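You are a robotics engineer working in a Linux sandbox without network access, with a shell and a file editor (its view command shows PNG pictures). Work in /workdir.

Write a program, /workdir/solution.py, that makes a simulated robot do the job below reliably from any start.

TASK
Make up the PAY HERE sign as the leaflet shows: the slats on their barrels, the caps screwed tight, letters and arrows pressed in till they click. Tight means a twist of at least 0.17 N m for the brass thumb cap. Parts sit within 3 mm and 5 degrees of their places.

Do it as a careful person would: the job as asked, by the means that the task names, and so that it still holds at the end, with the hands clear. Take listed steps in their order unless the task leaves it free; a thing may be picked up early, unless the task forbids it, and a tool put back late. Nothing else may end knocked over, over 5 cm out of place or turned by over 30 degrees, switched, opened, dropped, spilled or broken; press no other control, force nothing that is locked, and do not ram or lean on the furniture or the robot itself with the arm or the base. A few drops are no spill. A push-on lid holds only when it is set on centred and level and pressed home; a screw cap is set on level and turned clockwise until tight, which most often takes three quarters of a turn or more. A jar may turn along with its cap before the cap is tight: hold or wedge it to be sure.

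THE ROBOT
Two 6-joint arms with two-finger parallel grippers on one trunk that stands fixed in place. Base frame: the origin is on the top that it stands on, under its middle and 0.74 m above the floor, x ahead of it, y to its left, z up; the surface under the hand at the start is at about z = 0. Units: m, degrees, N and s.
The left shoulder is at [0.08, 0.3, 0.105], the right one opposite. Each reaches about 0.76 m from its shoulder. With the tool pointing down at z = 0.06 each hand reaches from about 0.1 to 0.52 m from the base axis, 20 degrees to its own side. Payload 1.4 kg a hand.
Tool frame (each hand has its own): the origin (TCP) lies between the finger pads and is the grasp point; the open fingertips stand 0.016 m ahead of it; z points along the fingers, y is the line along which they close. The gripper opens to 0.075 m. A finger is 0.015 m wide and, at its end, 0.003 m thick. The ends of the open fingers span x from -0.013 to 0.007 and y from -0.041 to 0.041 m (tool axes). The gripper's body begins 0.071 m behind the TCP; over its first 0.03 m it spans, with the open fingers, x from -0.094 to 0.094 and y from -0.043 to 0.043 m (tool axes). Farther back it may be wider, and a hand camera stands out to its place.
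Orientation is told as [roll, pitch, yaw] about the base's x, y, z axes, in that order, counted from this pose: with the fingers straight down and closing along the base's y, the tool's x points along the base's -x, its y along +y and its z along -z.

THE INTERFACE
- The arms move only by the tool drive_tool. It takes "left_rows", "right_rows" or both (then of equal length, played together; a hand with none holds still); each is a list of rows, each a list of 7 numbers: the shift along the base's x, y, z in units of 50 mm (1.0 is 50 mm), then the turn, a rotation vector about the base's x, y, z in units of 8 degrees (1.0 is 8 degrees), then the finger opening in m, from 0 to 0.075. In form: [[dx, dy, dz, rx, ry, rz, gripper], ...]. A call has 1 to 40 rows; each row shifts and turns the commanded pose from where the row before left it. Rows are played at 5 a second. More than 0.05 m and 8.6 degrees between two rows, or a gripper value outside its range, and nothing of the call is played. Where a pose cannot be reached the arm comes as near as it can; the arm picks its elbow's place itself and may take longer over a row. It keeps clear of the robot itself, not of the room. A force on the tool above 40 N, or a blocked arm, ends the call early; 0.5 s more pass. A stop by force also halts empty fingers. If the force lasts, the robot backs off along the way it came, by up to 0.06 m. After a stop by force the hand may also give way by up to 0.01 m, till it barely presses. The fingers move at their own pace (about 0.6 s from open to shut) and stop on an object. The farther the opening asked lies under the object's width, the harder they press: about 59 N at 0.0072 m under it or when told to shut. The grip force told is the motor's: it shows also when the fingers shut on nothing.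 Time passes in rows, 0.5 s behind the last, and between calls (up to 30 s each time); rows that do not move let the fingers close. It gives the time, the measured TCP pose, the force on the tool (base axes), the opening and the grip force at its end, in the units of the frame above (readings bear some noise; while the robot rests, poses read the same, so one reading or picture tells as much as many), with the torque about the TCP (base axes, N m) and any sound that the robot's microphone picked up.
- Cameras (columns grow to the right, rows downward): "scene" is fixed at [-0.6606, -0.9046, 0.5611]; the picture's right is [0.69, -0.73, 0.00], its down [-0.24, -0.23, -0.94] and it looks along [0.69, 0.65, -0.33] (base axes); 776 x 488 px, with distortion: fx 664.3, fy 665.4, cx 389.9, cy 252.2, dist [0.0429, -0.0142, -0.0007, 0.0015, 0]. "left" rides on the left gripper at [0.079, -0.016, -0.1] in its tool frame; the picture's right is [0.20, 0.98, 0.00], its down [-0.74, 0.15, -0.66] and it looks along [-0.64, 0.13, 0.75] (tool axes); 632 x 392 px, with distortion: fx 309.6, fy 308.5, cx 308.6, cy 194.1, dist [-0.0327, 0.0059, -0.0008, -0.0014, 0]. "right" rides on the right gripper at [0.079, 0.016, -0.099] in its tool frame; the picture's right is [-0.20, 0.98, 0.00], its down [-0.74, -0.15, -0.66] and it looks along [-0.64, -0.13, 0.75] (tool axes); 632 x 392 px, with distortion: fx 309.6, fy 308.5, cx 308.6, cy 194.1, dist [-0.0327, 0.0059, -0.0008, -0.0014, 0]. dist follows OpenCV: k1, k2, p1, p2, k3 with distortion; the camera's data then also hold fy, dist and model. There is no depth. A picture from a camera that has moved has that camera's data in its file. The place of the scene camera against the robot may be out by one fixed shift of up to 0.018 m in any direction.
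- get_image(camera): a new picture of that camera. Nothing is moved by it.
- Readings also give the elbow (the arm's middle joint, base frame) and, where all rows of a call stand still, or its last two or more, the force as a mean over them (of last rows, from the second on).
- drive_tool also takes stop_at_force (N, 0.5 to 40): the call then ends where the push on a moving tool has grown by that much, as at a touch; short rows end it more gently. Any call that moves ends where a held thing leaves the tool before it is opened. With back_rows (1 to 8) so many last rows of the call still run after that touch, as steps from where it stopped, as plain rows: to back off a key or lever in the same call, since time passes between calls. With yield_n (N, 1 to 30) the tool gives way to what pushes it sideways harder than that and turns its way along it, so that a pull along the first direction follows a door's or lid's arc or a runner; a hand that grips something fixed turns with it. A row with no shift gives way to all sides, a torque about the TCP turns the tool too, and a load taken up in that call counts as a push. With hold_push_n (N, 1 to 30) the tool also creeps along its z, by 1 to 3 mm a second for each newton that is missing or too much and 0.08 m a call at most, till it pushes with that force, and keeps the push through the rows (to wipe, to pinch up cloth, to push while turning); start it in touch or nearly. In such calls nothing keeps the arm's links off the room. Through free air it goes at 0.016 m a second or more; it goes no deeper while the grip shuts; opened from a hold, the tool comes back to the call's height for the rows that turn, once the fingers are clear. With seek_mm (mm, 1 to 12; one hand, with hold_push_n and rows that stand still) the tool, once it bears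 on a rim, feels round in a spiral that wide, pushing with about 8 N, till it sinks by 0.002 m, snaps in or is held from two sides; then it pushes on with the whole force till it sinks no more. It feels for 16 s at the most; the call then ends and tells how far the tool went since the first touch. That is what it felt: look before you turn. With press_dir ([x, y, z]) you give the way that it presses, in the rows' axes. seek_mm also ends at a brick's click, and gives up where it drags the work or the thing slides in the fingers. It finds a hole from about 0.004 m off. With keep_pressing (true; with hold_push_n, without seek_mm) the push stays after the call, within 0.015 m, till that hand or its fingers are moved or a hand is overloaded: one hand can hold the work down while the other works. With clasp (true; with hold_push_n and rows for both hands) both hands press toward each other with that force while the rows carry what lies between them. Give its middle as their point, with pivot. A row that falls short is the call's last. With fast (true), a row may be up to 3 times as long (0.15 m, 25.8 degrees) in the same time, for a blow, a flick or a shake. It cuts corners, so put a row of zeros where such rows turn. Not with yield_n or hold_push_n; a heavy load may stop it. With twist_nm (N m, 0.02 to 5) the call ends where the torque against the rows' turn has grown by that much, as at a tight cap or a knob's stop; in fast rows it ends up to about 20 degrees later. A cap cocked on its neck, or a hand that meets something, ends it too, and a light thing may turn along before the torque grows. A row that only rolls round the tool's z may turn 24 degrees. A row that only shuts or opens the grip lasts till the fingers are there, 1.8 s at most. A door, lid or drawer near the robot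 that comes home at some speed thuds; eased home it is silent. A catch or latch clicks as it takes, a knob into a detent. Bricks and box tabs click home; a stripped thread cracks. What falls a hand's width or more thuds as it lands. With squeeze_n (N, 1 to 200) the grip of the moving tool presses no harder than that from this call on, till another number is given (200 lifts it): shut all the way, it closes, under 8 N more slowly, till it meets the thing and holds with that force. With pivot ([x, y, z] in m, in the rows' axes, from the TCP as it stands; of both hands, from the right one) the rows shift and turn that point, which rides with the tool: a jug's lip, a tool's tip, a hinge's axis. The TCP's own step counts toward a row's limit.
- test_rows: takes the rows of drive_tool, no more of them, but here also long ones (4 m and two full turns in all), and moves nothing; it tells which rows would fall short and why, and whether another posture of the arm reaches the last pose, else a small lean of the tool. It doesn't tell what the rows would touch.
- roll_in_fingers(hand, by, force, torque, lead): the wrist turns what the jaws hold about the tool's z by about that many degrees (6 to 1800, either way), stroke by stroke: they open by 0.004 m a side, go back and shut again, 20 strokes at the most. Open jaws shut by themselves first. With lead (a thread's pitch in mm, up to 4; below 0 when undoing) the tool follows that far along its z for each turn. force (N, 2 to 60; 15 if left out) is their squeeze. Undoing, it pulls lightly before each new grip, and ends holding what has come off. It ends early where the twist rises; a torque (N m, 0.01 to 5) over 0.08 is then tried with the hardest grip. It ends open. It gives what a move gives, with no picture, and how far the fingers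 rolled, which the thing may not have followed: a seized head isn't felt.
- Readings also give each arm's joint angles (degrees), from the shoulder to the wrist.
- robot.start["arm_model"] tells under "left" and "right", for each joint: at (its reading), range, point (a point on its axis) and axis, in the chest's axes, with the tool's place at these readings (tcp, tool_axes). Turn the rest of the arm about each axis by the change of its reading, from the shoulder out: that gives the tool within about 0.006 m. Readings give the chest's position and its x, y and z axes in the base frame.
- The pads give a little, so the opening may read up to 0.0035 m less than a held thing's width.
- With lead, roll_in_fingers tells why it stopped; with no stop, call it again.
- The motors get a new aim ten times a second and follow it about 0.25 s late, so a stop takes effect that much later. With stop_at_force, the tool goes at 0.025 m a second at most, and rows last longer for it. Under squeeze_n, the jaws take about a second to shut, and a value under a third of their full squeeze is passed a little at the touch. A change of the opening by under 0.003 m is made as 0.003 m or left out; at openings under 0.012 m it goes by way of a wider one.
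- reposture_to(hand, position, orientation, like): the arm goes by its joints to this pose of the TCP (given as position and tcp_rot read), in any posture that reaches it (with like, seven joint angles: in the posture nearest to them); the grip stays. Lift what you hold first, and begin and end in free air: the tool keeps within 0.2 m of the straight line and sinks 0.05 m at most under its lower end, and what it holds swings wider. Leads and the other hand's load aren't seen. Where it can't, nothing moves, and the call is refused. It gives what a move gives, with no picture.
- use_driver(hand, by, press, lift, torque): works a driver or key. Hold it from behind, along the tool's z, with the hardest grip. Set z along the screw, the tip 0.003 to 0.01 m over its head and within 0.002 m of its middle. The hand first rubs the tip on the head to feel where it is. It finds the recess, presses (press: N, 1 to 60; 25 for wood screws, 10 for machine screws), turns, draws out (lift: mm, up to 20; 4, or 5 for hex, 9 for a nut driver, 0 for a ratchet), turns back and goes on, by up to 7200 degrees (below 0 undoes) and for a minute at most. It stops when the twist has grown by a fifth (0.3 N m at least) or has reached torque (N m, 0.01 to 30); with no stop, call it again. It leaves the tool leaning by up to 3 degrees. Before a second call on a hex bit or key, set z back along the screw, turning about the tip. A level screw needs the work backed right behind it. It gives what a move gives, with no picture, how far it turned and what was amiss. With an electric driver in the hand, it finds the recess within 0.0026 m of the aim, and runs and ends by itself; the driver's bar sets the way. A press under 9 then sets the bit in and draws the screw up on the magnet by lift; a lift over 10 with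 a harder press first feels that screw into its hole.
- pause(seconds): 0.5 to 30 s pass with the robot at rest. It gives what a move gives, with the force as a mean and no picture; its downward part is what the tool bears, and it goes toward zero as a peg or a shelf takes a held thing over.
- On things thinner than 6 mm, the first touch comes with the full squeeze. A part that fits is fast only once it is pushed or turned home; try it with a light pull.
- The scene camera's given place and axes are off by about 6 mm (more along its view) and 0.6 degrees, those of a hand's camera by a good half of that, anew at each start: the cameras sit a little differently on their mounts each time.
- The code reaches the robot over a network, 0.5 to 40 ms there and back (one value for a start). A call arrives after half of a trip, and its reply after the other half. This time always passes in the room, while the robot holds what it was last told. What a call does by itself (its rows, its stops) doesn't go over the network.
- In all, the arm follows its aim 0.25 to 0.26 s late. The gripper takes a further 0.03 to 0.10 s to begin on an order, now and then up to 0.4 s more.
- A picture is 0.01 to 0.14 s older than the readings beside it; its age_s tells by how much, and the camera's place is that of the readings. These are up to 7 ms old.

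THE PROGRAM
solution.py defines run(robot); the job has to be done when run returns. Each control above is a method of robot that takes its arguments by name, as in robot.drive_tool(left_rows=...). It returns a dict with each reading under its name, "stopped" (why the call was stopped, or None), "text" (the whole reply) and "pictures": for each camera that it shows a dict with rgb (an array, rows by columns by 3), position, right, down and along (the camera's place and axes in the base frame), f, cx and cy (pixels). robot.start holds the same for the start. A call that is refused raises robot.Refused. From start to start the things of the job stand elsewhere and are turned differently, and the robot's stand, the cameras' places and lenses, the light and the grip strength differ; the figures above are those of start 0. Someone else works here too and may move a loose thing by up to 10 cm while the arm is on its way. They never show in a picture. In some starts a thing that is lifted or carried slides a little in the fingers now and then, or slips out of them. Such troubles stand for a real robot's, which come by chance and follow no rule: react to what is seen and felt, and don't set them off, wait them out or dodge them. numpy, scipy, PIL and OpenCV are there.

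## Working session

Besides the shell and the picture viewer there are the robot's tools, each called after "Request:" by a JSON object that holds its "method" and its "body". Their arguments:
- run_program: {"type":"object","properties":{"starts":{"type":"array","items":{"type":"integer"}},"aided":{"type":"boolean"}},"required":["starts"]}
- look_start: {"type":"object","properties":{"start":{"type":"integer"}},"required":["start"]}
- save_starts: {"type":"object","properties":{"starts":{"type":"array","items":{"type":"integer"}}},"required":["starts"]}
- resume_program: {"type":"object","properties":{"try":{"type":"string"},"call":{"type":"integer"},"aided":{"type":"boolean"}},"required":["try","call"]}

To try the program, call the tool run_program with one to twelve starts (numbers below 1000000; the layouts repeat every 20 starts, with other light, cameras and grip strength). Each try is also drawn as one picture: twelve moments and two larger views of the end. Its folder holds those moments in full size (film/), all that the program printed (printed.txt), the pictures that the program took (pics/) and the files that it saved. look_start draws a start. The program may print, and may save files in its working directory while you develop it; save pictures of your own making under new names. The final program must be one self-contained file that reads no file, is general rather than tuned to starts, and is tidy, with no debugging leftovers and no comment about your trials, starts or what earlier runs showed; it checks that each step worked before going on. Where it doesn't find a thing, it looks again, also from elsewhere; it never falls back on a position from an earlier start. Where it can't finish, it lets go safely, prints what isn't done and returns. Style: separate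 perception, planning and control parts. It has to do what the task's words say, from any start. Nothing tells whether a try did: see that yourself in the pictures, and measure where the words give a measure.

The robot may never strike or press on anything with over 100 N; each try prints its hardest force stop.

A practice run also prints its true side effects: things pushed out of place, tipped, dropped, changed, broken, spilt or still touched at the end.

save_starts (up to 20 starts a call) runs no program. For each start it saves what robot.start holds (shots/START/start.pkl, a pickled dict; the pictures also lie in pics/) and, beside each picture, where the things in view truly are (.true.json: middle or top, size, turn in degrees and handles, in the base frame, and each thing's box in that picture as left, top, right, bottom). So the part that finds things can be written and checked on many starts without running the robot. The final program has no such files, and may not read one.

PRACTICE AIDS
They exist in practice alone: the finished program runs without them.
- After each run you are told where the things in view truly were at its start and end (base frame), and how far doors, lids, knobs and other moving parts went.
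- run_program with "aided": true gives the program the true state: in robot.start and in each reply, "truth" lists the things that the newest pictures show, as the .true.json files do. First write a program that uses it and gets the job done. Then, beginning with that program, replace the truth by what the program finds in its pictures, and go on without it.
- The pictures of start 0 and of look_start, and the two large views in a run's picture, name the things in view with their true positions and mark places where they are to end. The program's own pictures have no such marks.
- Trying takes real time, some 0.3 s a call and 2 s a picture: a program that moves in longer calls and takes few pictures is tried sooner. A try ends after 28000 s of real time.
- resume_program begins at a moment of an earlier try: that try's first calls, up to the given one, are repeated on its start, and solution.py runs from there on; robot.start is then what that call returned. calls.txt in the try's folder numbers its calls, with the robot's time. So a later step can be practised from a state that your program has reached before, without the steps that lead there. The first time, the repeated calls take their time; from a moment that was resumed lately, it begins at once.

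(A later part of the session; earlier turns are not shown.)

```bash
cd /workdir && cat src/40_tracking.py; cat dev/kin.py; cat dev/show.py; cat tools_montage.py
```

```text
# =====================================================================
# Perception: pictures, and fitting a model's edges to them
# =====================================================================

# Colour mixes that grow as an edge is crossed from the inside out; ANY takes every change.
RED_FALLS, RED_RISES, BLUE_FALLS = (-1, 0, 0), (1, 0, 0), (0, 0, -1)
REDNESS_FALLS, YELLOW_FALLS, LIGHT_RISES, ANY = (-0.7, 0.7, 0), (-0.5, -0.2, 0.7), (0.33, 0.33, 0.33), (0, 0, 0)


@dataclass
class Edges:
    """Points on a model's edges, with the edge's direction, its outside and its colour change."""
    points: np.ndarray
    along: np.ndarray
    outward: np.ndarray
    mix: np.ndarray

    def __len__(self):
        return len(self.points)

    def __getitem__(self, keep):
        return Edges(self.points[keep], self.along[keep], self.outward[keep], self.mix[keep])

    def mixed(self, mix):
        return Edges(self.points, self.along, self.outward, np.broadcast_to(mix, self.points.shape))

    def facing(self, eye):
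        """Which points have their side face turned to the eye."""
        sight = eye - self.points
        return np.sum(sight * self.outward, axis=1) / norm(sight)

    @staticmethod
    def join(parts):
        return Edges(*(np.vstack([getattr(p, name) for p in parts]) for name in ("points", "along", "outward", "mix")))


def line_edges(start, end, outward, spacing, mix, margin=0.0012):
    length = norm(end - start)
    margin = min(margin, length / 2)
    count = max(1, int((length - 2 * margin) / spacing + 1))
    along = (end - start) / length
    points = start + along * (margin + (np.arange(count)[:, None] + 0.5) / count * (length - 2 * margin))
    return Edges(points, *(np.tile(v, (count, 1)).astype(float) for v in (along, outward, mix)))


def ring_edges(ring, z, spacing, mix, margin=0.0012):
    ring = at_height(ring, z)
    return Edges.join([line_edges(a, b, np.cross(b - a, (0, 0, 1)) / norm(b - a), spacing, mix, margin)
                       for a, b in zip(ring, np.roll(ring, -1, axis=0))])


def circle_edges(centre, z, radius, count, mix):
    outward = at_height(circle(1.0, count), 0)
    return Edges(outward * radius + (*centre, z), np.cross((0, 0, 1), outward), outward, np.tile(mix, (count, 1)))


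def cylinder_sides(centre, top, bottom, radius, eye, mix):
    sight = eye[:2] - centre
    spread_angle = np.arccos(min(1.0, radius / max(norm(sight), 1e-6)))
    sides = []
    for sign in (-1, 1):
        outward = rz(np.arctan2(sight[1], sight[0]) + sign * spread_angle)[:, 0]
        sides.append(line_edges(outward * radius + (*centre, top), outward * radius + (*centre, bottom),
                                outward, 0.002, mix))
    return Edges.join(sides)


LETTER_EDGES = {kind: Edges.join([ring_edges(ring, 0, 0.0022, BLUE_FALLS) for ring in rings])
                for kind, rings in OUTLINES.items()}
SLAT_RIM = ring_edges(footprint("oak"), 0, 0.008, ANY, 0.003)
SLAT_HOLES = {slat: Edges.join([circle_edges(c, 0, PEG_HOLE_RADIUS, 8, RED_RISES) for c in peg_holes(slat)]
                               + [circle_edges((x, 0), 0, END_HOLE_RADIUS, 14, RED_RISES) for x in (-STUD_X, STUD_X)])
              for slat in SLATS}
PLATE_RIM = ring_edges(footprint("plate"), 0, 0.008, RED_RISES, 0.003)
TOP_MARKS = [np.array([(-4.6, 70), (4.6, 70), (0, 79.5)]) * MM + (x, 0) for x in (-0.0196, 0.0196)]
PLATE_MARKS = Edges.join([ring_edges(mark, 0, 0.002, RED_FALLS, 0.002) for mark in TOP_MARKS])


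def model_edges(kind, eye):
    """The edges of a part that show from the point eye, given in the part's axes."""
    if kind == "arrow":
        rim = LETTER_EDGES[kind]
        facing = rim.facing(eye)
        foot = Edges(rim.points - (0, 0, LETTER_BODY), rim.along, rim.outward, rim.mix)
        return Edges.join([rim[facing < -0.02].mixed(REDNESS_FALLS), rim[facing > 0.15].mixed(RED_FALLS),
                           foot[facing > 0.15].mixed(REDNESS_FALLS)])
    if kind in LETTERS:
        return LETTER_EDGES[kind]
    if kind in BRASS:
        radius, bevel = (BARREL_RADIUS, 0) if kind == "barrel" else (CAP_RADIUS, 0.0006)
        rim = circle_edges((0, 0), -bevel, radius - bevel / 2, 36, YELLOW_FALLS)
        foot = circle_edges((0, 0), bevel / 2 - HEIGHT[kind], radius, 36, YELLOW_FALLS)
        parts = [rim[rim.facing(eye) < 0], foot[foot.facing(eye) > 0.05],
                 cylinder_sides(np.zeros(2), -bevel, -HEIGHT[kind], radius, eye, YELLOW_FALLS)]
        if kind == "barrel":
            parts += [circle_edges((0, 0), 0, BORE_RADIUS, 20, RED_RISES), rim[rim.facing(eye) > 0.15].mixed(RED_FALLS)]
        return Edges.join(parts)
    if kind in SLATS:
        facing = SLAT_RIM.facing(eye)
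        against_top = YELLOW_FALLS if kind == "oak" else ANY
        return Edges.join([SLAT_HOLES[kind], SLAT_RIM[facing < -0.01].mixed(against_top),
                           SLAT_RIM[facing > 0.15].mixed(RED_FALLS)])
    facing = PLATE_RIM.facing(eye)
    studs = [circle_edges(c, STUD_LENGTH, STUD_RADIUS - 0.0008, 12, RED_FALLS) for c in STUDS]
    return Edges.join([PLATE_RIM[facing < -0.01], PLATE_RIM[facing > 0.15].mixed((0, -1, 0)), PLATE_MARKS] + studs)


def finger_edges(eye, opening):
    """The outline of both fingers, in the tool's axes."""
    parts = []
    for side in (-1, 1):
        outer = finger_points(FINGER_OUTER, side, opening)
        pad_shows = (eye[1] - side * opening / 2) * side < 0
        inner = finger_points(FINGER_BACK if pad_shows else FINGER_FRONT, side, opening)
        parts += [line_edges(a, b, (0, side, 0), 0.002, LIGHT_RISES, 0.002) for a, b in zip(outer[:2], outer[1:3])]
        if opening > 0.008:
            parts += [line_edges(a, b, (0, -side, 0), 0.003, LIGHT_RISES, 0.003) for a, b in zip(inner, inner[1:])]
        tip = finger_points([(FINGER_OUTER[0] + FINGER_FRONT[0]) / 2] * 3, side, opening)
        parts.append(Edges(tip, *(np.tile(v, (3, 1)) for v in ((0, 1.0, 0), (0, 0, 1.0), LIGHT_RISES))))
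    edges = Edges.join(parts)
    return edges[edges.points[:, 2] > -0.045]


class View:
    """A hand camera's picture, with the arm's readings at that moment."""

    def __init__(self, hand, picture, opening, lag=0.0):
        self.hand, self.opening, self.lag = hand, opening, lag
        self.rgb = np.asarray(picture["rgb"], np.float32)
        self.size = self.rgb.shape[1::-1]
        self.focal = np.array([picture["f"], picture.get("fy", picture["f"])])
        self.centre = np.array([picture["cx"], picture["cy"]])
        self.dist = np.array(picture.get("dist", np.zeros(5)), float)
        axes = Rotation.from_matrix(np.c_[picture["right"], picture["down"], picture["along"]]).as_matrix()
        self.camera = pose(axes, picture["position"])   # as read; replaced by the estimate
        self.q = inverse(hand, self.camera @ inv(CAMERA_MOUNT[hand]))
        self.mount = CAMERA_MOUNT[hand]
        smooth = cv2.GaussianBlur(self.rgb, (0, 0), 0.8)
        self.slope = [cv2.Sobel(smooth, cv2.CV_32F, 1 - k, k, scale=1 / 8) for k in (0, 1)]

    @property
    def tool(self):
        return self.camera @ inv(self.mount)

    def project(self, points):
        """Pixels for points in the camera's axes; those far outside the picture stay outside."""
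        depth = np.maximum(points[..., 2], 0.005)
        x, y = points[..., 0] / depth, points[..., 1] / depth
        k1, k2, p1, p2 = self.dist[:4]
        r2 = np.minimum(x * x + y * y, 3.0)
        radial = 1 + k1 * r2 + k2 * r2 * r2
        xc, yc = np.clip(x, -2, 2), np.clip(y, -2, 2)
        u = x * radial + 2 * p1 * xc * yc + p2 * (r2 + 2 * xc * xc)
        v = y * radial + p1 * (r2 + 2 * yc * yc) + 2 * p2 * xc * yc
        return np.stack([u, v], axis=-1) * self.focal + self.centre

    def pixels(self, points):
        return self.project(apply(inv(self.camera), points))

    def sample(self, image, pixels, smooth=True):
        """The image's values at an array of pixels; zero outside."""
        grid = pixels.reshape(-1, 2).astype(np.float32)
        count = len(grid)
        grid = np.vstack([grid, np.zeros((-count % 1024, 2), np.float32)]).reshape(-1, 1024, 2)
        values = cv2.remap(image, grid, None, cv2.INTER_LINEAR if smooth else cv2.INTER_NEAREST)
        return values.reshape(-1, *image.shape[2:])[:count].reshape(pixels.shape[:-1] + image.shape[2:])

    def change(self, pixels, normals, mix):
        """How fast the colour mix grows along the normals."""
        slope = (self.sample(self.slope[0], pixels) * normals[..., :1]
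                 + self.sample(self.slope[1], pixels) * normals[..., 1:])
        return np.where(np.any(mix, axis=-1), np.sum(slope * mix, axis=-1), 0.5 * norm(slope))

    def blot(self, mask, points, grow=2):
        """Clears from the mask the hull of points given in the camera's axes."""
        if points[:, 2].min() > 0.01:
            hull = cv2.convexHull(np.clip(self.project(points), -3000, 3000).round().astype(np.int32))
            cv2.fillConvexPoly(mask, hull, 0)
            cv2.polylines(mask, [hull], True, 0, 2 * grow + 1)

    def open_area(self, grow=2):
        """The mask of what the gripper does not hide."""
        mask = np.zeros(self.rgb.shape[:2], np.uint8)
        mask[3:-3, 3:-3] = 1
        from_tool = inv(self.mount)
        tip = np.vstack([FINGER_OUTER[:2], FINGER_FRONT[:2], FINGER_BACK[:2]])
        root = np.vstack([FINGER_OUTER[1:], FINGER_FRONT[1:], FINGER_BACK[1:]])
        for side in (-1, 1):
            for piece in (tip, root):
                self.blot(mask, apply(from_tool, finger_points(piece, side, self.opening)), grow)
        half = max(0.045, self.opening / 2 + 0.026)
        rack = [(x, y, z) for x in (0.0, 0.009) for y in (-half, half) for z in (-0.064, -0.09)]
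        self.blot(mask, apply(from_tool, rack), grow)
        return mask

    def trace(self, edges, X):
        """The pixels of a model's edges and their outward normals, for its pose X in the camera."""
        pixels = self.project(apply(X, edges.points))
        along = self.project(apply(X, edges.points + edges.along * 1e-4)) - pixels
        outward = self.project(apply(X, edges.points + edges.outward * 1e-4)) - pixels
        normals = along[:, ::-1] * (1, -1) / np.maximum(norm(along), 1e-9)[:, None]
        return pixels, normals * np.where(np.sum(normals * outward, axis=1) < 0, -1, 1)[:, None]


@dataclass
class Fit:
    """A model's pose in the camera; the picture alone says weight @ change + misfit = 0."""
    X: np.ndarray
    weight: np.ndarray
    misfit: np.ndarray
    found: float      # share of the visible edge points that were met
    shown: float      # share of the edge points that are visible
    count: int
    scatter: float    # pixels


def edge_search(view, pixels, normals, mix, reach):
    """Offsets along the normals to the nearest clear edges, and their strengths."""
    offsets = np.arange(-reach - 0.5, reach + 0.6, 0.5)
    lines = pixels[:, None] + normals[:, None] * offsets[:, None]
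    aside = normals[:, None, ::-1] * (1, -1)
    slope = sum(view.change(lines + k * aside, normals[:, None], mix[:, None]) for k in (-1, 0, 1)) / 3
    before, here, after = slope[:, :-2], slope[:, 1:-1], slope[:, 2:]
    merit = np.where((here >= before) & (here > after), np.sqrt(np.maximum(here, 0)), 0)
    best = np.argmax(merit * np.exp(-0.5 * (offsets[1:-1] / reach) ** 2), axis=1)
    rows = np.arange(len(best))
    last = len(offsets) - 1
    low, peak, high = (slope[rows, np.clip(best + k, 0, last)] for k in (-1, 1, 3))
    fine = np.clip(0.5 * (low - high) / np.minimum(low - 2 * peak + high, -1e-6), -0.5, 0.5)
    return offsets[best + 1] + fine, merit[rows, best] ** 2


def fit_edges(view, edges_from, start, sigma, mask, reaches=(6, 3, 2, 1.5), prior=None):
    """Fits a model to the picture from the pose start; prior and sigma say what is known without it."""
    X, prior = start, start if prior is None else prior
    belief = np.diag(1 / sigma) if np.ndim(sigma) == 1 else np.linalg.cholesky(np.linalg.inv(sigma)).T
    belief = np.block([[belief, np.zeros((6, 1))], [np.zeros((1, 6)), 1 / 0.2]])
    for reach in reaches:
        edges = edges_from(inv(X)[:3, 3])
        pixels, normals = view.trace(edges, X)
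        seen = (view.sample(mask, pixels, False) > 0) & (apply(X, edges.points)[:, 2] > 0.02)
        if seen.sum() < 10:
            return None
        edges, pixels, normals = edges[seen], pixels[seen], normals[seen]
        offset, strength = edge_search(view, pixels, normals, edges.mix, reach)
        clear = np.clip((strength - 0.8) / 2.5, 0, 1)
        target = pixels + normals * offset[:, None]
        noise = 0.25 * np.sqrt(max(1.0, clear.sum() / 40))
        bloom = 0.0
        for width in (reach, max(0.5 * reach, 0.9), max(0.35 * reach, 0.8)):
            inside = apply(X, edges.points)
            residual = np.sum(normals * (view.project(inside) - target), axis=1) + bloom
            pull = normals * view.focal / inside[:, 2:]
            pull = np.c_[pull, -np.sum(pull * inside[:, :2], axis=1) / inside[:, 2]] @ X[:3, :3]
            w = np.sqrt(clear) * np.clip(1 - (residual / (1.5 * width)) ** 2, 0, 1) / noise
            J = np.c_[pull, np.cross(edges.points, pull), np.ones(len(w))] * w[:, None]
            off = np.r_[difference(prior, X), bloom]
            change = -np.linalg.solve(J.T @ J + belief.T @ belief, J.T @ (residual * w) + belief.T @ belief @ off)
            X, bloom = X @ step(change[:6]), bloom + change[6]
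    residual = residual + (J @ change) / np.maximum(w, 1e-9)
    rows = np.vstack([np.c_[J[:, 6], J[:, :6], residual * w], np.r_[belief[6, 6], np.zeros(6), belief[6, 6] * bloom]])
    reduced = np.linalg.qr(rows, mode="r")[1:7, 1:]
    met = (clear > 0.2) & (np.abs(residual) < 0.9)
    scatter = float(np.sqrt(np.mean(residual[met] ** 2))) if met.any() else 9.0
    return Fit(X, reduced[:, :6], reduced[:, 6], float(met.mean()), float(seen.mean()), int(met.sum()), scatter)


def best_match(view, edges_from, candidates, mask, soft=5.0):
    """The candidate pose (in the camera) whose edges meet the picture's best, and its score from 0 to 1."""
    candidates = np.asarray(candidates)
    edges = edges_from(inv(candidates[len(candidates) // 2])[:3, 3])
    edges = edges[::max(1, len(edges) // 70)]
    turns, shifts = candidates[:, :3, :3].transpose(0, 2, 1), candidates[:, None, :3, 3]
    pixels, along, outward = (view.project(p @ turns + shifts) for p in (
        edges.points, edges.points + edges.along * 1e-4, edges.points + edges.outward * 1e-4))
    normals = (along - pixels)[..., ::-1] * (1, -1)
    normals /= np.maximum(norm(normals), 1e-9)[..., None]
    normals *= np.sign(np.sum(normals * (outward - pixels), axis=-1))[..., None]
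    seen = view.sample(mask, pixels, False) > 0
    merit = np.clip(np.tanh(view.change(pixels, normals, edges.mix) / soft), -0.3, 1)
    score = np.sum(merit * seen, axis=1) / np.maximum(seen.sum(axis=1), max(8, 0.7 * seen.sum(axis=1).max()))
    return candidates[np.argmax(score)], float(score.max())


def jiggled(T, shift, pace, yaws=(0.0,)):
    """Poses on a grid round T, shifted in its own plane and turned about its own z."""
    steps = np.arange(-round(shift / pace), round(shift / pace) + 1) * pace
    turned = np.array([T @ pose(rz(yaw)) for yaw in yaws])
    poses = np.repeat(turned[None], len(steps) ** 2, axis=0)
    poses[:, :, :3, 3] += (np.array(list(itertools.product(steps, steps))) @ T[:3, :2].T)[:, None]
    return poses.reshape(-1, 4, 4)


import numpy as np, cv2, pickle
from scipy.spatial.transform import Rotation as Rot
DOWN=np.diag([-1.,1,-1]); D=np.pi/180
def rx(a): c,s=np.cos(a),np.sin(a); return np.array([[1,0,0],[0,c,-s],[0,s,c]])
def ry(a): c,s=np.cos(a),np.sin(a); return np.array([[c,0,s],[0,1,0],[-s,0,c]])
def rz(a): c,s=np.cos(a),np.sin(a); return np.array([[c,-s,0],[s,c,0],[0,0,1]])
def pose(R=np.eye(3),p=(0,0,0)):
    T=np.eye(4);T[:3,:3]=R;T[:3,3]=p;return T
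def inv(T): return pose(T[:3,:3].T,-T[:3,:3].T@T[:3,3])
def expm(v): return cv2.Rodrigues(np.asarray(v,float))[0]
def logm(R): return Rot.from_matrix(R).as_rotvec()
def rpy(v): return rz(v[2]*D)@ry(v[1]*D)@rx(v[0]*D)@DOWN
SIDE={'left':1,'right':-1}
L1,L2,L3,BEND=0.26403,0.25225,0.074,13.76*D
TOOL=pose(np.array([[0,0,1],[0,1,0],[-1,0,0.]]),(0.1663,0,-0.044))
def frames(h,q):
    F=[pose(rz(q[0]),(0.06,0.3*SIDE[h],0.105))]
    F.append(F[-1]@pose(ry(q[1]-90*D),(0.02,0,0)))
    F.append(F[-1]@pose(ry(q[2]-BEND),(L1,0,0)))
    F.append(F[-1]@pose(ry(q[3]+BEND),(L2,0,0)))
    F.append(F[-1]@pose(rz(q[4]),(L3,0,0)))
    F.append(F[-1]@pose(rx(q[5])))
    F.append(F[-1]@TOOL)
    return F
def fk(h,q): return frames(h,q)[-1]
def ik(h,T):
    W=(T@np.array([-0.044,0,-0.1663,1]))[:3]-(0.06,0.3*SIDE[h],0.105)
    q0=np.arctan2(W[1],W[0]); R=rz(-q0)@T[:3,:3]@TOOL[:3,:3].T
    a=R[:,0]; q4=np.arcsin(np.clip(a[1],-1,1)); ph=np.arctan2(-a[2],a[0])
    M=rz(-q4)@ry(-ph)@R; q5=np.arctan2(M[2,1],M[1,1])
    r=np.hypot(W[0],W[1])-0.02-L3*np.cos(ph); z=W[2]+L3*np.sin(ph)
    c=(r*r+z*z-L1*L1-L2*L2)/(2*L1*L2)
    if abs(c)>1: return None
    e=np.arccos(c); el=np.arctan2(z,r)+np.arctan2(L2*np.sin(e),L1+L2*np.cos(e))
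    return np.array([q0,90*D-el,e+BEND,ph+el-e-BEND,q4,q5])
def tcp(r,h): return pose(rpy(r[h+'_tcp_rot']),r[h+'_position'])
def campose(p):
    R=np.c_[p['right'],p['down'],p['along']]; U,_,V=np.linalg.svd(R); return pose(U@V,p['position'])
def Kmat(p): return np.array([[p['f'],0,p['cx']],[0,p['fy'],p['cy']],[0,0,1.]])
def ok(h,T,m=2):
    q=ik(h,T)
    if q is None: return False
    q=q/D
    return abs(q[0])<145 and -88+m<q[1]<118-m and 20<q[2]<175-m and abs(q[3])<88-m and abs(q[4])<88-m and abs(q[5])<118-m
class Rec:
    def __init__(s,robot):
        s.robot=robot; s.log=[('start',{},robot.start)]; s.r=robot.start
        s.cmd={h:tcp(s.r,h) for h in SIDE}; s.g={h:s.r[h+'_width'] for h in SIDE}
    def call(s,name,**k):
        r=getattr(s.robot,name)(**k); s.log.append((name,k,r))
        if 'left_position' in r: s.r=r
        return r
    def rows(s,h,T,g=None,step=0.03,ang=7,frm=None):
        A=s.cmd[h] if frm is None else frm
        g=s.g[h] if g is None else g; s.g[h]=g=min(g,0.075)
        d=T[:3,3]-A[:3,3]; w=logm(T[:3,:3]@A[:3,:3].T)/D
        n=int(max(1,np.ceil(np.linalg.norm(d)/step),np.ceil(np.linalg.norm(w)/ang)))
        s.cmd[h]=T.copy()
        return [[*map(float,d/n/0.05),*map(float,w/n/8),float(g)]]*n
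    def go(s,h,T,g=None,step=0.03,ang=7,hold=0,measured=True,**k):
        rows=s.rows(h,T,g,step,ang,tcp(s.r,h) if measured else None)+[[0,0,0,0,0,0,s.g[h]]]*hold
        return s.call('drive_tool',**{h+'_rows':rows},**k)
    def pic(s,h): return s.call('get_image',camera=h)['pictures'][h]
    def save(s): pickle.dump(s.log,open('log.pkl','wb'))
if __name__=='__main__':
    np.set_printoptions(precision=4,suppress=True)
    s=pickle.load(open('../shots/5/start.pkl','rb'))
    for h in SIDE:
        T=tcp(s,h);q=ik(h,T);print(q/D,s[h+'_joint angles'],abs(fk(h,q)-T).max())
    T=pose(rpy([0.2,0.1,0.3]),[0.3003,-0.0996,0.1044]);print(ik('right',T)/D)
    T=pose(rpy([-.3,-24.8,-0.3]),[0.4724,0.0472,0.157]);print(ik('left',T)/D)
    for z in (0.01,0.04,0.06,0.08,0.1,0.12,0.14,0.16,0.2):
        for tilt in (0,10,20,30,45):
            rr=[r for r in np.arange(0,0.8,0.005) if ok('left',pose(rpy([0,-tilt,0]),[0.06+r,0.3,z]))]
            print(f'z{z} t{tilt}',(round(rr[0],3),round(rr[-1],3)) if rr else None,end=' | ')
        print()
def jmove(R,h,T,g=None,hold=1):
    qa=ik(h,R.cmd[h]); qb=ik(h,T)
    n=1
    while True:
        Ts=[fk(h,qa+(qb-qa)*k/n) for k in range(n+1)]
        if all(np.linalg.norm(b[:3,3]-a[:3,3])<0.045 and np.linalg.norm(logm(b[:3,:3]@a[:3,:3].T))<8.2*D for a,b in zip(Ts,Ts[1:])): break
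        n+=1
    rows=[]
    for t in Ts[1:]: rows+=R.rows(h,t,g,0.05,8.5)
    rows+=[[0,0,0,0,0,0,R.g[h]]]*hold
    for k in range(0,len(rows),40): r=R.call('drive_tool',**{h+'_rows':rows[k:k+40]})
    return r
def polar(h,phi,r,z,yaw,tilt=0,side=0):
    s=SIDE[h]; phi*=s; yaw*=s
    return pose(rz(phi*D)@ry(-tilt*D)@rx(side*D)@rz(yaw*D)@DOWN,(0.06+r*np.cos(phi*D),0.3*s+r*np.sin(phi*D),z))
import sys,pickle,cv2,numpy as np
sys.path.insert(0,'/workdir')
from tools_montage import montage
def pics(run):
    L=pickle.load(open(f'/workdir/runs/{run}/log.pkl','rb')); out=[]; last=L[0][2]
    for n,k,r in L:
        if 'left_position' in r: last=r
        if n=='get_image': out.append((k['camera'],r['pictures'][k['camera']],last))
    return out
if __name__=='__main__':
    P=pics(sys.argv[1]); idx=eval(sys.argv[2]); 
    montage([P[i][1]['rgb'][::-1,::-1,::-1] for i in idx],int(sys.argv[3]),'/workdir/tmp/a.png',labels=list(idx),scale=float(sys.argv[4]))
import sys, cv2, numpy as np
def montage(files, cols, out, scale=1.0, labels=None):
    ims=[cv2.imread(f) if isinstance(f,str) else f for f in files]
    h=max(i.shape[0] for i in ims); w=max(i.shape[1] for i in ims)
    rows=(len(ims)+cols-1)//cols
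    M=np.zeros((rows*h,cols*w,3),np.uint8)
    for k,i in enumerate(ims):
        i=i.copy()
        if labels: cv2.putText(i,str(labels[k]),(5,20),0,0.6,(0,255,255),2)
        M[k//cols*h:k//cols*h+i.shape[0],k%cols*w:k%cols*w+i.shape[1]]=i
    if scale!=1: M=cv2.resize(M,None,fx=scale,fy=scale,interpolation=cv2.INTER_AREA if scale<1 else cv2.INTER_CUBIC)
    cv2.imwrite(out,M)
```

View /workdir/start0/pics/000_scene.png

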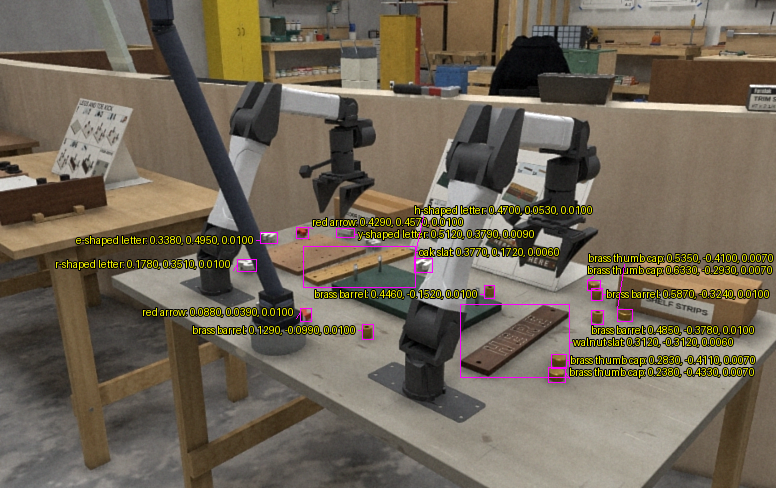

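```bash
cd /workdir && cat solution.py; ls runs tmp runs/005_start3 | head -120; cat shots/0/pics/000_scene.true.json | head -60; cat dev/ortho.py dev/ba.py
```

```text
import sys; sys.path.insert(0,'/workdir/dev')
from kin import *
def run(robot):
    R=Rec(robot)
    for h in SIDE: R.pic(h)
    R.call('pause',seconds=2)
    for h in SIDE: R.pic(h)
    jmove(R,'right',pose(rz(75*D)@ry(-35*D)@DOWN,(0.23,-0.13,0.15)),0.075)
    for yaw,g in ((0,0.075),(0,0.03),(-20,0.0),(-60,0.075),(-110,0.075),(-110,0.03),(-110,0.0),(-150,0.03),(50,0.03)):
        T=pose(rz(yaw*D)@DOWN,(0.27,0.06,0.085))
        jmove(R,'left',T,g); R.call('pause',seconds=1); R.pic('right'); R.pic('left')
    R.save()
runs:
002_start1
003_start0
004_start2
004_start5
004_start8
005_start12
005_start3
005_start8
005_start9
006_start8

runs/005_start3:
calls.txt
film
film.png
log.pkl
pics
printed.txt
solution.py

tmp:
005_start12.ba
005_start12.sfm
005_start3.ba
005_start3.sfm
005_start8.ba
005_start8.sfm
005_start9.ba
005_start9.sfm
a.png
b.png
o1
o2
sc0.png
sc1.png
sc2.png
sc3.png
sc4.png
{"time_s": 0.0, "things": [{"name": "brass barrel", "centre": [0.587, -0.324, 0.01], "size": [0.02, 0.02, 0.02], "yaw": 155.0, "tilt": 0, "foot_top_z": [0.0, 0.02], "box": [591, 288, 602, 300]}, {"name": "brass barrel", "centre": [0.485, -0.378, 0.01], "size": [0.02, 0.02, 0.02], "yaw": -89.0, "tilt": 0, "foot_top_z": [0.0, 0.02], "box": [591, 310, 603, 324]}, {"name": "brass barrel", "centre": [0.129, -0.099, 0.01], "size": [0.02, 0.02, 0.02], "yaw": -27.0, "tilt": 0, "foot_top_z": [0.0, 0.02], "box": [362, 324, 373, 339]}, {"name": "brass barrel", "centre": [0.446, -0.152, 0.01], "size": [0.02, 0.02, 0.02], "yaw": -164.0, "tilt": 0, "foot_top_z": [0.0, 0.02], "box": [484, 285, 494, 298]}, {"name": "oak slat", "centre":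 [0.377, 0.172, 0.006], "size": [0.3, 0.056, 0.012], "yaw": -4.0, "tilt": 0, "foot_top_z": [0.0, 0.012], "box": [303, 246, 415, 287]}, {"name": "walnut slat", "centre": [0.312, -0.312, 0.006], "size": [0.3, 0.056, 0.012], "yaw": 4.0, "tilt": 0, "foot_top_z": [0.0, 0.012], "box": [460, 304, 569, 377]}, {"name": "brass thumb cap", "centre": [0.633, -0.293, 0.007], "size": [0.025, 0.025, 0.014], "yaw": 58.0, "tilt": 0, "foot_top_z": [0.0, 0.015], "box": [587, 280, 600, 290]}, {"name": "brass thumb cap", "centre": [0.283, -0.411, 0.007], "size": [0.025, 0.025, 0.014], "yaw": 156.0, "tilt": 0, "foot_top_z": [0.0, 0.015], "box": [551, 354, 566, 368]}, {"name": "brass thumb cap", "centre": [0.238, -0.433, 0.007], "size": [0.025, 0.025, 0.014], "yaw": 83.0, "tilt": 0, "foot_top_z": [0.0, 0.015], "box": [548, 367, 565, 382]}, {"name": "brass thumb cap", "centre": [0.535, -0.41, 0.007], "size": [0.025, 0.025, 0.014], "yaw": 57.0, "tilt": 0, "foot_top_z": [0.0, 0.015], "box": [617, 309, 632, 321]}, {"name": "red arrow", "centre": [0.429, 0.457, 0.01], "size": [0.034, 0.044, 0.02], "yaw": 159.0, "tilt": 0, "foot_top_z": [0.0, 0.02], "box": [296, 227, 308, 238]}, {"name": "y-shaped letter", "centre": [0.512, 0.379, 0.009], "size": [0.037, 0.044, 0.02], "yaw": -151.0, "tilt": 16, "foot_top_z": [-0.008, 0.025], "box": [336, 228, 354, 237]}, {"name": "red arrow", "centre": [0.088, 0.039, 0.01], "size": [0.034, 0.044, 0.02], "yaw": -44.0, "tilt": 0, "foot_top_z": [0.0, 0.02], "box": [300, 308, 311, 321]}, {"name": "h-shaped letter", "centre": [0.47, 0.053, 0.01], "size": [0.032, 0.044, 0.02], "yaw": -80.0, "tilt": 0, "foot_top_z": [0.0, 0.02], "box": [414, 258, 432, 272]}, {"name": "e-shaped letter", "centre": [0.338, 0.495, 0.01], "size": [0.028, 0.044, 0.02], "yaw": -153.0, "tilt": 0,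 "foot_top_z": [0.0, 0.02], "box": [260, 232, 277, 243]}, {"name": "r-shaped letter", "centre": [0.178, 0.351, 0.01], "size": [0.033, 0.044, 0.02], "yaw": 178.0, "tilt": 0, "foot_top_z": [0.0, 0.02], "box": [237, 259, 256, 271]}]}from ba import *
def gmask(p):
    g=cv2.GaussianBlur(p['rgb'].max(2),(0,0),1.5); hsv=p['rgb'].astype(int); ch=cv2.GaussianBlur((hsv.max(2)-hsv.min(2)).astype(np.float32),(0,0),2)
    dark=((g<75)&(ch<9)).astype(np.uint8); n,l=cv2.connectedComponents(cv2.morphologyEx(dark,cv2.MORPH_OPEN,np.ones((5,5))))
    return 1-cv2.dilate(np.isin(l,[a for a in set(l[-3,200:420]) if a]).astype(np.uint8),np.ones((11,11)))
def ortho(run,c,yaw,size,z,res=0.0002,pw=6,only=None):
    P=pics(run);B=pickle.load(open(f'/workdir/tmp/{run}.ba','rb'))
    xs=np.arange(-size[0]/2,size[0]/2+res/2,res);ys=-np.arange(-size[1]/2,size[1]/2+res/2,res)
    X=np.stack([*np.meshgrid(xs,ys),np.zeros((len(ys),len(xs)))],-1)@rz(yaw*D).T+[c[0],c[1],z]
    acc=np.zeros(X.shape);ws=np.zeros(X.shape[:2])
    for i,(h,p,r) in enumerate(P):
        if not B['g'][i] or (only and h!=only): continue
        T=B['C'][i]; dist=np.linalg.norm(X-T[:3,3],axis=-1)
        if dist.min()>0.33: continue
        uv=proj(p,T,X).astype(np.float32)
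        w=cv2.remap(cv2.GaussianBlur(cv2.erode(gmask(p),np.ones((5,5)),borderValue=0).astype(np.float32),(0,0),1),uv[...,0],uv[...,1],1)*((X-T[:3,3])@T[:3,2]>0.05)*(0.2/dist)**pw
        acc+=cv2.remap(p['rgb'],uv[...,0],uv[...,1],cv2.INTER_CUBIC)*w[...,None];ws+=w
    return (acc/np.maximum(ws,1e-9)[...,None]).astype(np.uint8)[...,::-1].copy()
def grid(im,size,res,step=0.01):
    im=im.copy();h,w=im.shape[:2]
    for k in range(-40,41):
        x=int(round((k*step+size[0]/2)/res));y=int(round((size[1]/2-k*step)/res))
        if 0<=x<w: cv2.line(im,(x,0),(x,8),(255,0,0),1); cv2.putText(im,str(int(k*step*1000)),(x-8,20),0,0.35,(255,0,0))
        if 0<=y<h: cv2.line(im,(0,y),(8,y),(255,0,0),1); cv2.putText(im,str(int(k*step*1000)),(10,y+4),0,0.35,(255,0,0))
    return im
import sys; from sfm import *
import scipy.sparse as sp, scipy.sparse.linalg as spl
def tw(v): return pose(expm(v[3:]),v[:3])
def untw(T): return np.r_[T[:3,3],logm(T[:3,:3])]
def mounts(P):
    out={}
    for h in SIDE:
        M=np.array([inv(tcp(r,h))@campose(p) for a,p,r in P if a==h]); out[h]=pose(Rot.from_matrix(M[:,:3,:3]).mean().as_matrix(),M[:,:3,3].mean(0))
    return out
MASS=[(1,1.2,(0.13,0,0)),(2,0.8,(0.12,0,0)),(3,0.4,(0.04,0,0)),(4,0.35,(0.03,0,0)),(5,0.7,(0.08,0,-0.01))]
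AX=[2,1,1,1,2,0]
def grav(h,q):
    F=frames(h,q); t=np.zeros(6)
    for k,m,c in MASS:
        x=F[k][:3,:3]@c+F[k][:3,3]
        for j in range(k+1): t[j]+=np.cross(x-F[j][:3,3],[0,0,-9.81*m])@F[j][:3,AX[j]]
    return t
def model(h,q,th,M,ex):
    return fk(h,q+th[:6]+th[6:12]*ex[0]+th[12:18]*ex[1])@M@tw(th[18:24])
NP=24
SIG=np.r_[[3*D]*6,[1*D]*6,[0.5*D]*6,[0.003]*3,[0.7*D]*3]
def solve(run,sp_=0.002,sr=0.5*D,sig=SIG,model=model,quiet=False):
    P=pics(run); obs,X=pickle.load(open(f'/workdir/tmp/{run}.sfm','rb')); M=mounts(P); n=len(P); NP=len(sig)
    H=[a for a,_,_ in P]; Q=[ik(h,campose(p)@inv(M[h])) for h,p,r in P]
    EX=[(grav(H[i],Q[i]),np.tanh((Q[i]-Q[i-1])/(1*D))) for i in range(n)]
    ci=obs[:,0].astype(int);pi=obs[:,1].astype(int);uv=obs[:,2:]; X=X.copy()
    th={h:np.zeros(NP) for h in SIDE}; C=np.array([campose(p) for _,p,_ in P]); W0=np.r_[[1/sp_]*3,[1/sr]*3]
    N=6*n+2*NP+3*len(X); TAB=np.ones(len(X),bool)
    for i,k,a,b_ in obs:
        p=P[int(i)][1]; u,v=proj(p,np.eye(4),np.array([a,b_,1.])).astype(int); pt=p['rgb'][max(v-6,0):v+7,max(u-6,0):u+7].reshape(-1,3).astype(float)
        if (pt.max(1)/(pt.min(1)+1)).max()>1.45 or pt.max()/(pt.min()+1)>1.9: TAB[int(k)]=False
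    TAB&=X[:,0]<0.5
    for it in range(25):
        R=C[ci,:3,:3]; Y=np.einsum('nji,nj->ni',R,X[pi]-C[ci,:3,3]); r=(Y[:,:2]/Y[:,2:]-uv)*310/0.35
        e=np.linalg.norm(r,axis=1); w=1/np.sqrt(1+(e/(2 if it>6 else 20))**2)
        Jp=np.zeros((len(Y),2,3));Jp[:,0,0]=Jp[:,1,1]=1/Y[:,2];Jp[:,:,2]=-Y[:,:2]/Y[:,2:]**2; Jp*=(310/0.35*w)[:,None,None]
        S=np.zeros((len(Y),3,3));S[:,0,1]=-Y[:,2];S[:,0,2]=Y[:,1];S[:,1,0]=Y[:,2];S[:,1,2]=-Y[:,0];S[:,2,0]=-Y[:,1];S[:,2,1]=Y[:,0]
        Jv=np.concatenate([-Jp,Jp@S,Jp@R.transpose(0,2,1)],2)
        cols=np.c_[6*ci[:,None]+np.arange(6),6*n+2*NP+3*pi[:,None]+np.arange(3)]
        A=sp.csr_matrix((Jv.ravel(),(np.repeat(np.arange(2*len(Y)),9),np.repeat(cols,2,0).ravel())),(2*len(Y),N)); b=[(r*w[:,None]).ravel()]
        B=np.zeros((6*n+2*NP,6*n+2*NP)); res=[]
        for i in range(n):
            h=H[i]; f=lambda t:untw(inv(model(h,Q[i],t,M[h],EX[i]))@C[i]); r0=f(th[h]); res.append(r0)
            W=W0/np.sqrt(1+(np.linalg.norm(r0*W0)/4)**2) if it>2 else W0
            o=6*n+NP*(h=='right'); B[6*i:6*i+6,6*i:6*i+6]=np.diag(W)
            if it%3==0 or True:
              for k in range(NP): t=th[h].copy();t[k]+=1e-5;B[6*i:6*i+6,o+k]=(f(t)-r0)/1e-5*W
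            b.append(r0*W)
        B[6*n:,6*n:]=np.diag(1/np.r_[sig,sig]); b.append(np.r_[th['left']/sig,th['right']/sig])
        zs=np.full(len(X),0.02); zt=np.full(len(X),0.008)
        if it>8: zs=np.where(TAB,0.001*np.sqrt(1+(X[:,2]/(0.002 if it>14 else 0.02))**2),1.); zt=zt*0
        Z=sp.csr_matrix((1/zs,(np.arange(len(X)),6*n+2*NP+3*np.arange(len(X))+2)),(len(X),N)); b.append((X[:,2]-zt)/zs)
        A=sp.vstack([A,sp.hstack([sp.csr_matrix(B),sp.csr_matrix((len(B),3*len(X)))]),Z]).tocsr(); b=np.concatenate(b)
        d=spl.spsolve((A.T@A+sp.eye(N)*1e3).tocsc(),-A.T@b)
        for i in range(n): C[i]=C[i]@tw(d[6*i:6*i+6])
        th['left']+=d[6*n:6*n+NP];th['right']+=d[6*n+NP:6*n+2*NP];X+=d[6*n+2*NP:].reshape(-1,3)
    res=np.array(res); cnt=np.bincount(ci,weights=e<3,minlength=n); g=(cnt>=15)&(np.linalg.norm(res*W0,axis=1)<6)
    if not quiet: print('bad',np.where(np.linalg.norm(res*W0,axis=1)>6)[0])
    if not quiet:
      print(run,'px median',np.median(e)*0.35,'inl',(e<3).mean())
      for h in SIDE:
        k=g&(np.array(H)==h); t=th[h]
        print(h,'off',t[:6]/D,'flex',t[6:12]/D,'\n   play',t[12:18]/D,'mount',t[18:21]*1000,t[21:24]/D,t[24:]*1000,'\n   resid',res[k,:3].std(0)*1000,res[k,3:].std(0)/D)
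        E=np.array([np.r_[(C[i]@inv(M[h]))[:3,3]-fk(h,Q[i])[:3,3],logm((C[i]@inv(M[h]))[:3,:3]@fk(h,Q[i])[:3,:3].T)] for i in np.where(k)[0]])
        print('   tcp err mean',E.mean(0)[:3]*1000,E.mean(0)[3:]/D,'std',E.std(0)[:3]*1000,E.std(0)[3:]/D)
      print('z hist',np.histogram(X[:,2]*1000,np.arange(-10,30,2))[0])
    return dict(C=C,X=X,th=th,res=res,g=g,Q=Q,H=H,M=M,EX=EX,e=e)
if __name__=='__main__':
    for r in sys.argv[1:]: pickle.dump(solve(r),open(f'/workdir/tmp/{r}.ba','wb'))
```

```bash
cd /workdir/dev && cat ../runs/005_start3/solution.py; python3 show.py 005_start3 "range(0,84,4)" 4 0.7
```

```text
import sys; sys.path.insert(0,'/workdir/dev')
from kin import *
def run(robot):
    R=Rec(robot); rng=np.random.default_rng(1)
    for h,o in (('left','right'),('right','left')):
        jmove(R,o,polar(o,60,0.25,0.13,0),0.0)
        P=[]
        for phi in (70,40,15,-10,-35,-60):
            P+=[(phi,0.14,0.13,0),(phi,0.25,0.14,0),(phi,0.27,0.11,60*(1 if len(P)%2 else -1)),(phi,0.3,0.1,100*(1 if len(P)%2 else -1)),(phi,0.33,0.1,0),(phi,0.24,0.11,-60*(1 if len(P)%2 else -1)),(phi,0.2,0.12,0,15,10)]
        for k,p in enumerate(P):
            T=polar(h,*p)
            if not ok(h,T) : print('skip',h,p); continue
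            if T[0,3]<0.17 and abs(T[1,3])<0.15: continue
            r=jmove(R,h,T,0.0 if k%7 else [0.075,0.06,0.045,0.03,0.02,0.01][k//7])
            if r['stopped']: print(h,p,r['stopped'])
            R.pic(h)
    R.save()
```

View /workdir/tmp/a.png

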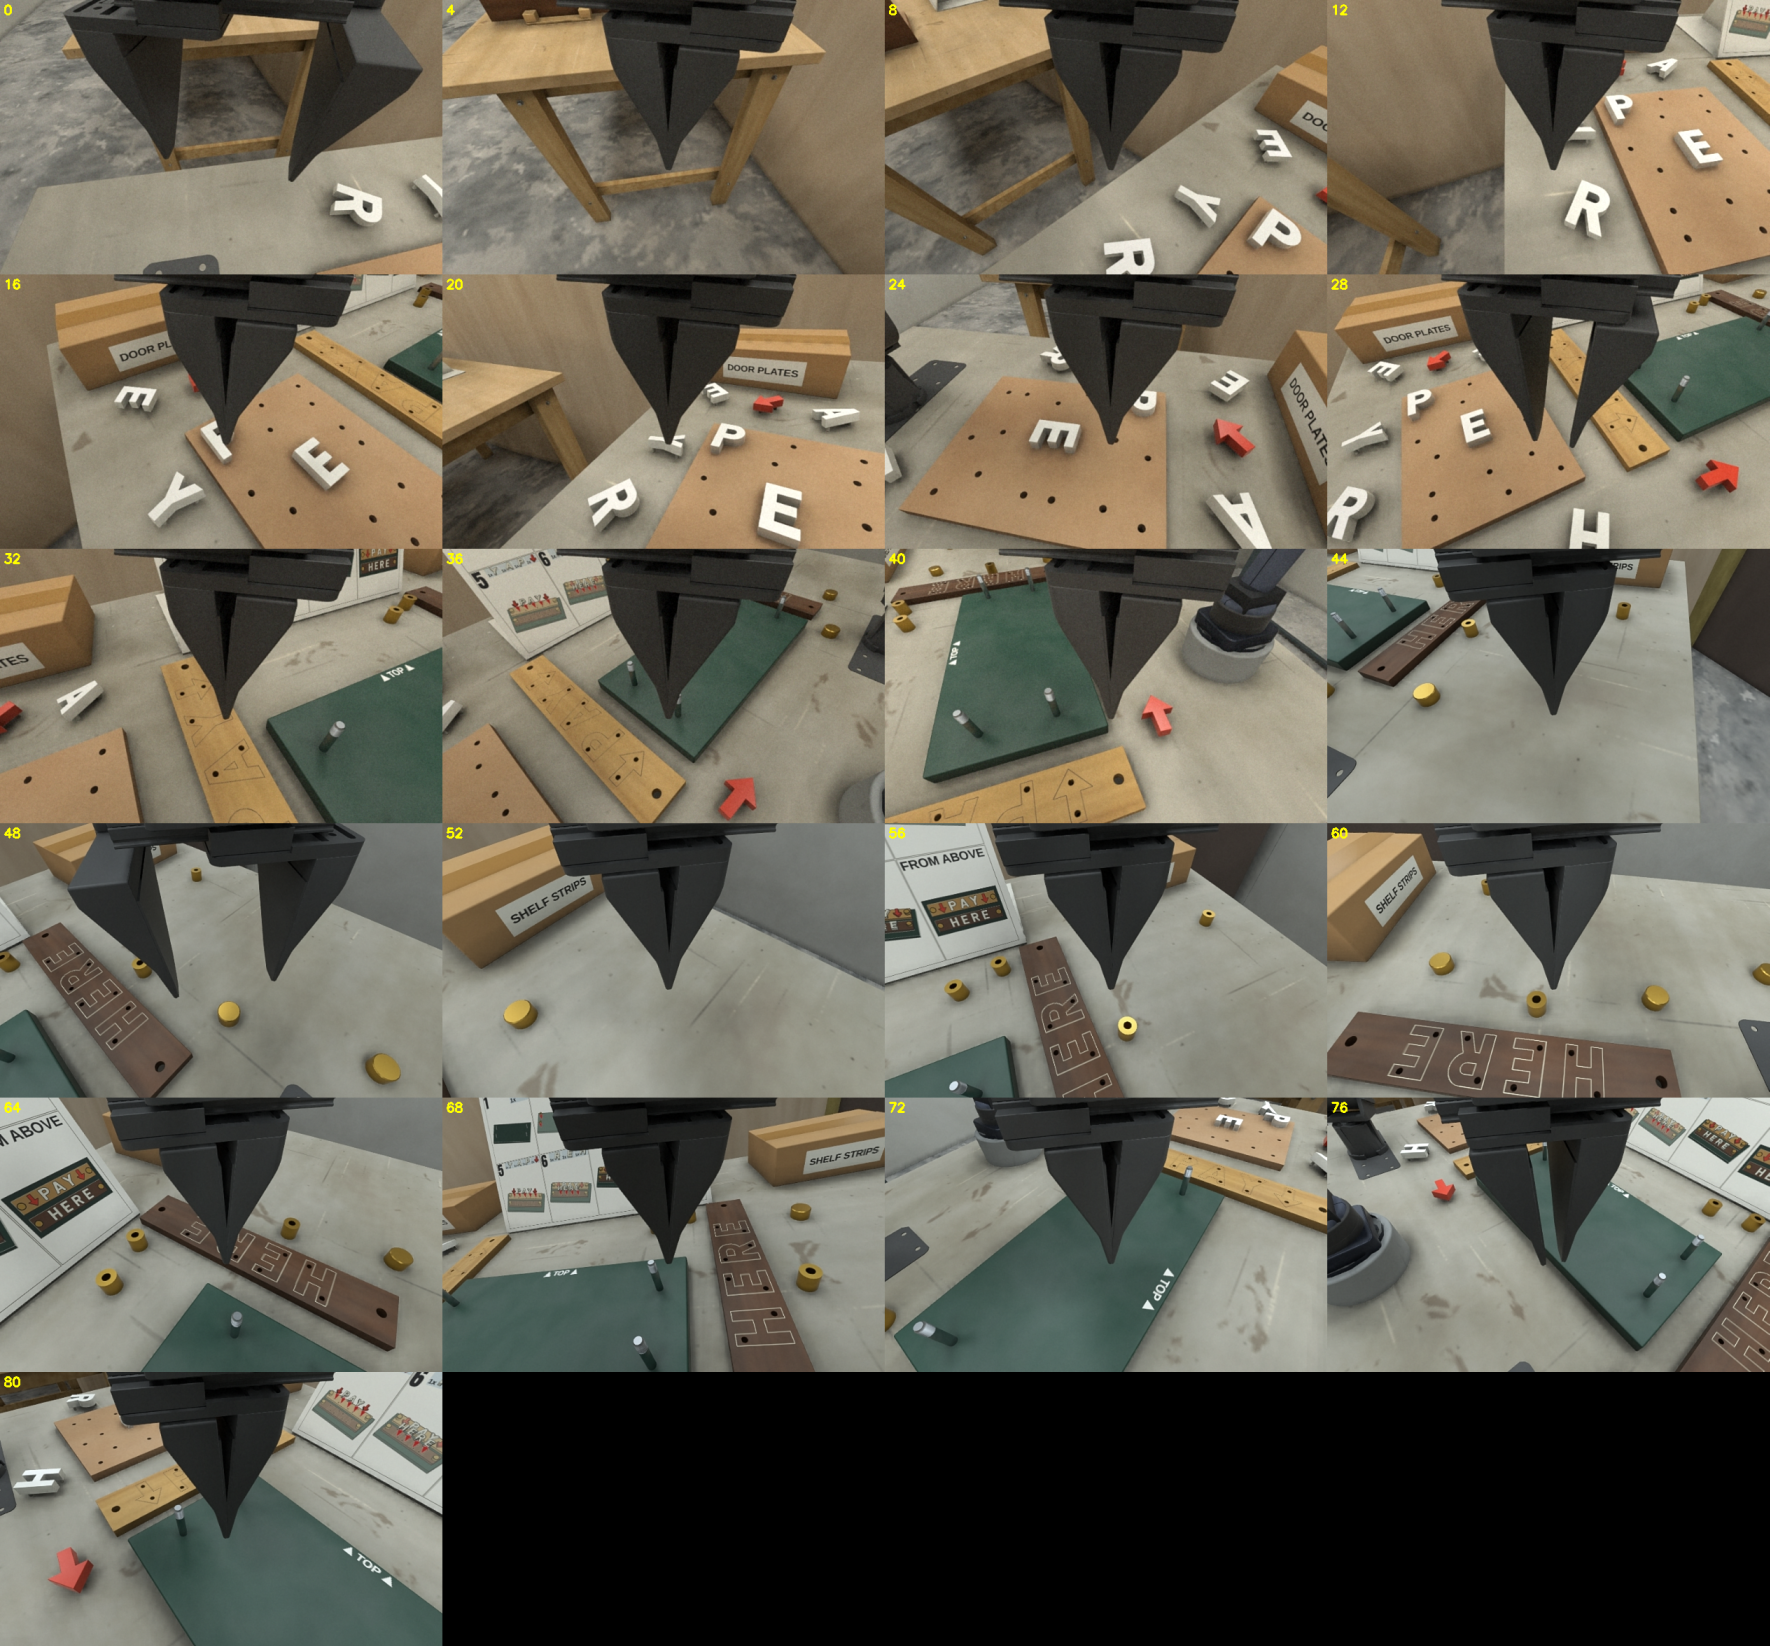

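```bash
cd /workdir/dev && python3 - <<'E'
import pickle,numpy as np
np.set_printoptions(precision=2,suppress=True,linewidth=200)
D=np.pi/180
for r in (3,8,9,12):
    B=pickle.load(open(f'../tmp/005_start{r}.ba','rb'))
    for h,t in B['th'].items():
        print(r,h,'off',t[:6]/D,'flex',t[6:12]/D,'play',t[12:18]/D)
    print('  torque range',np.array([e[0] for e in B['EX']]).min(0),np.array([e[0] for e in B['EX']]).max(0))
E
ls ../runs/005_start3/pics | head -5; cat ../runs/005_start3/pics/$(ls ../runs/005_start3/pics | grep json | head -1); head -5 ../runs/005_start3/calls.txt | cut -c1-300; du -sh ../runs; df -h /workdir
```

```text
3 left off [-0.62  0.28 -0.23  1.01  1.34 -0.39] flex [ 0.    0.02  0.03  0.33  0.2  -0.02] play [-0.11  0.01  0.01 -0.01 -0.06  0.02]
3 right off [ 0.28 -0.06 -1.04  1.23 -1.08 -2.07] flex [ 0.    0.04  0.26  0.3   0.05 -0.03] play [-0.09 -0.03  0.03  0.03  0.05 -0.02]
  torque range [ 0.    1.98  4.44 -0.08 -0.12 -0.01] [0.   7.32 4.83 0.3  0.07 0.  ]
8 left off [ 0.26 -1.12  0.45 -2.55  1.12  1.01] flex [ 0.    0.08 -0.06  0.71 -0.01 -0.  ] play [-0.13  0.02  0.04  0.02  0.03  0.01]
8 right off [ 0.42 -0.03  0.16 -3.45  0.69  1.21] flex [ 0.    0.02 -0.03  0.03  0.01  0.01] play [-0.1  -0.03 -0.02  0.   -0.03 -0.03]
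  torque range [ 0.    1.95  4.44 -0.08 -0.12 -0.01] [0.   7.32 4.83 0.3  0.07 0.  ]
9 left off [-1.95  0.56 -0.96  0.03 -1.06 -2.11] flex [ 0.    0.02  0.04  0.11  0.09 -0.03] play [-0.15 -0.01  0.05  0.01 -0.09 -0.01]
9 right off [-2.28 -3.9   1.59  3.6   0.34 -0.3 ] flex [ 0.    0.28 -0.05  1.48 -0.07 -0.01] play [ 0.07  0.26  0.16  0.04 -0.49 -0.11]
  torque range [ 0.    1.96  4.44 -0.08 -0.12 -0.01] [0.   7.32 4.83 0.3  0.07 0.  ]
12 left off [ 0.75  0.13  0.2   1.43 -0.64 -3.  ] flex [0.   0.02 0.03 0.14 0.16 0.  ] play [-0.15 -0.01  0.03 -0.04 -0.15  0.  ]
12 right off [ 0.75 -1.37  1.39 -0.   -0.46 -0.08] flex [ 0.    0.11 -0.25  0.53 -0.11  0.02] play [ 0.09  0.19  0.12  0.14 -0.28 -0.18]
  torque range [ 0.    1.97  4.44 -0.08 -0.12 -0.01] [0.   7.32 4.83 0.3  0.07 0.  ]
000_left.json
000_left.png
000_right.json
000_right.png
000_scene.json
{"position": [0.3203, 0.2812, 0.2157], "right": [-0.2032, 0.9791, 0.0005], "down": [0.7528, 0.1559, 0.6394], "along": [0.6261, 0.1303, -0.7688], "f": 309.6, "cx": 308.6, "cy": 194.1, "fy": 308.5, "dist": [-0.0327, 0.0059, -0.0008, -0.0014, 0], "model": "radial", "age_s": 0.04}1 2.6 s drive_tool
2 5.5 s drive_tool
3 5.5 s get_image
4 6.9 s drive_tool
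5 6.9 s get_image
438M	../runs
Filesystem      Size  Used Avail Use% Mounted on
/dev/vda        252G  1.9G   80G   3% /
```

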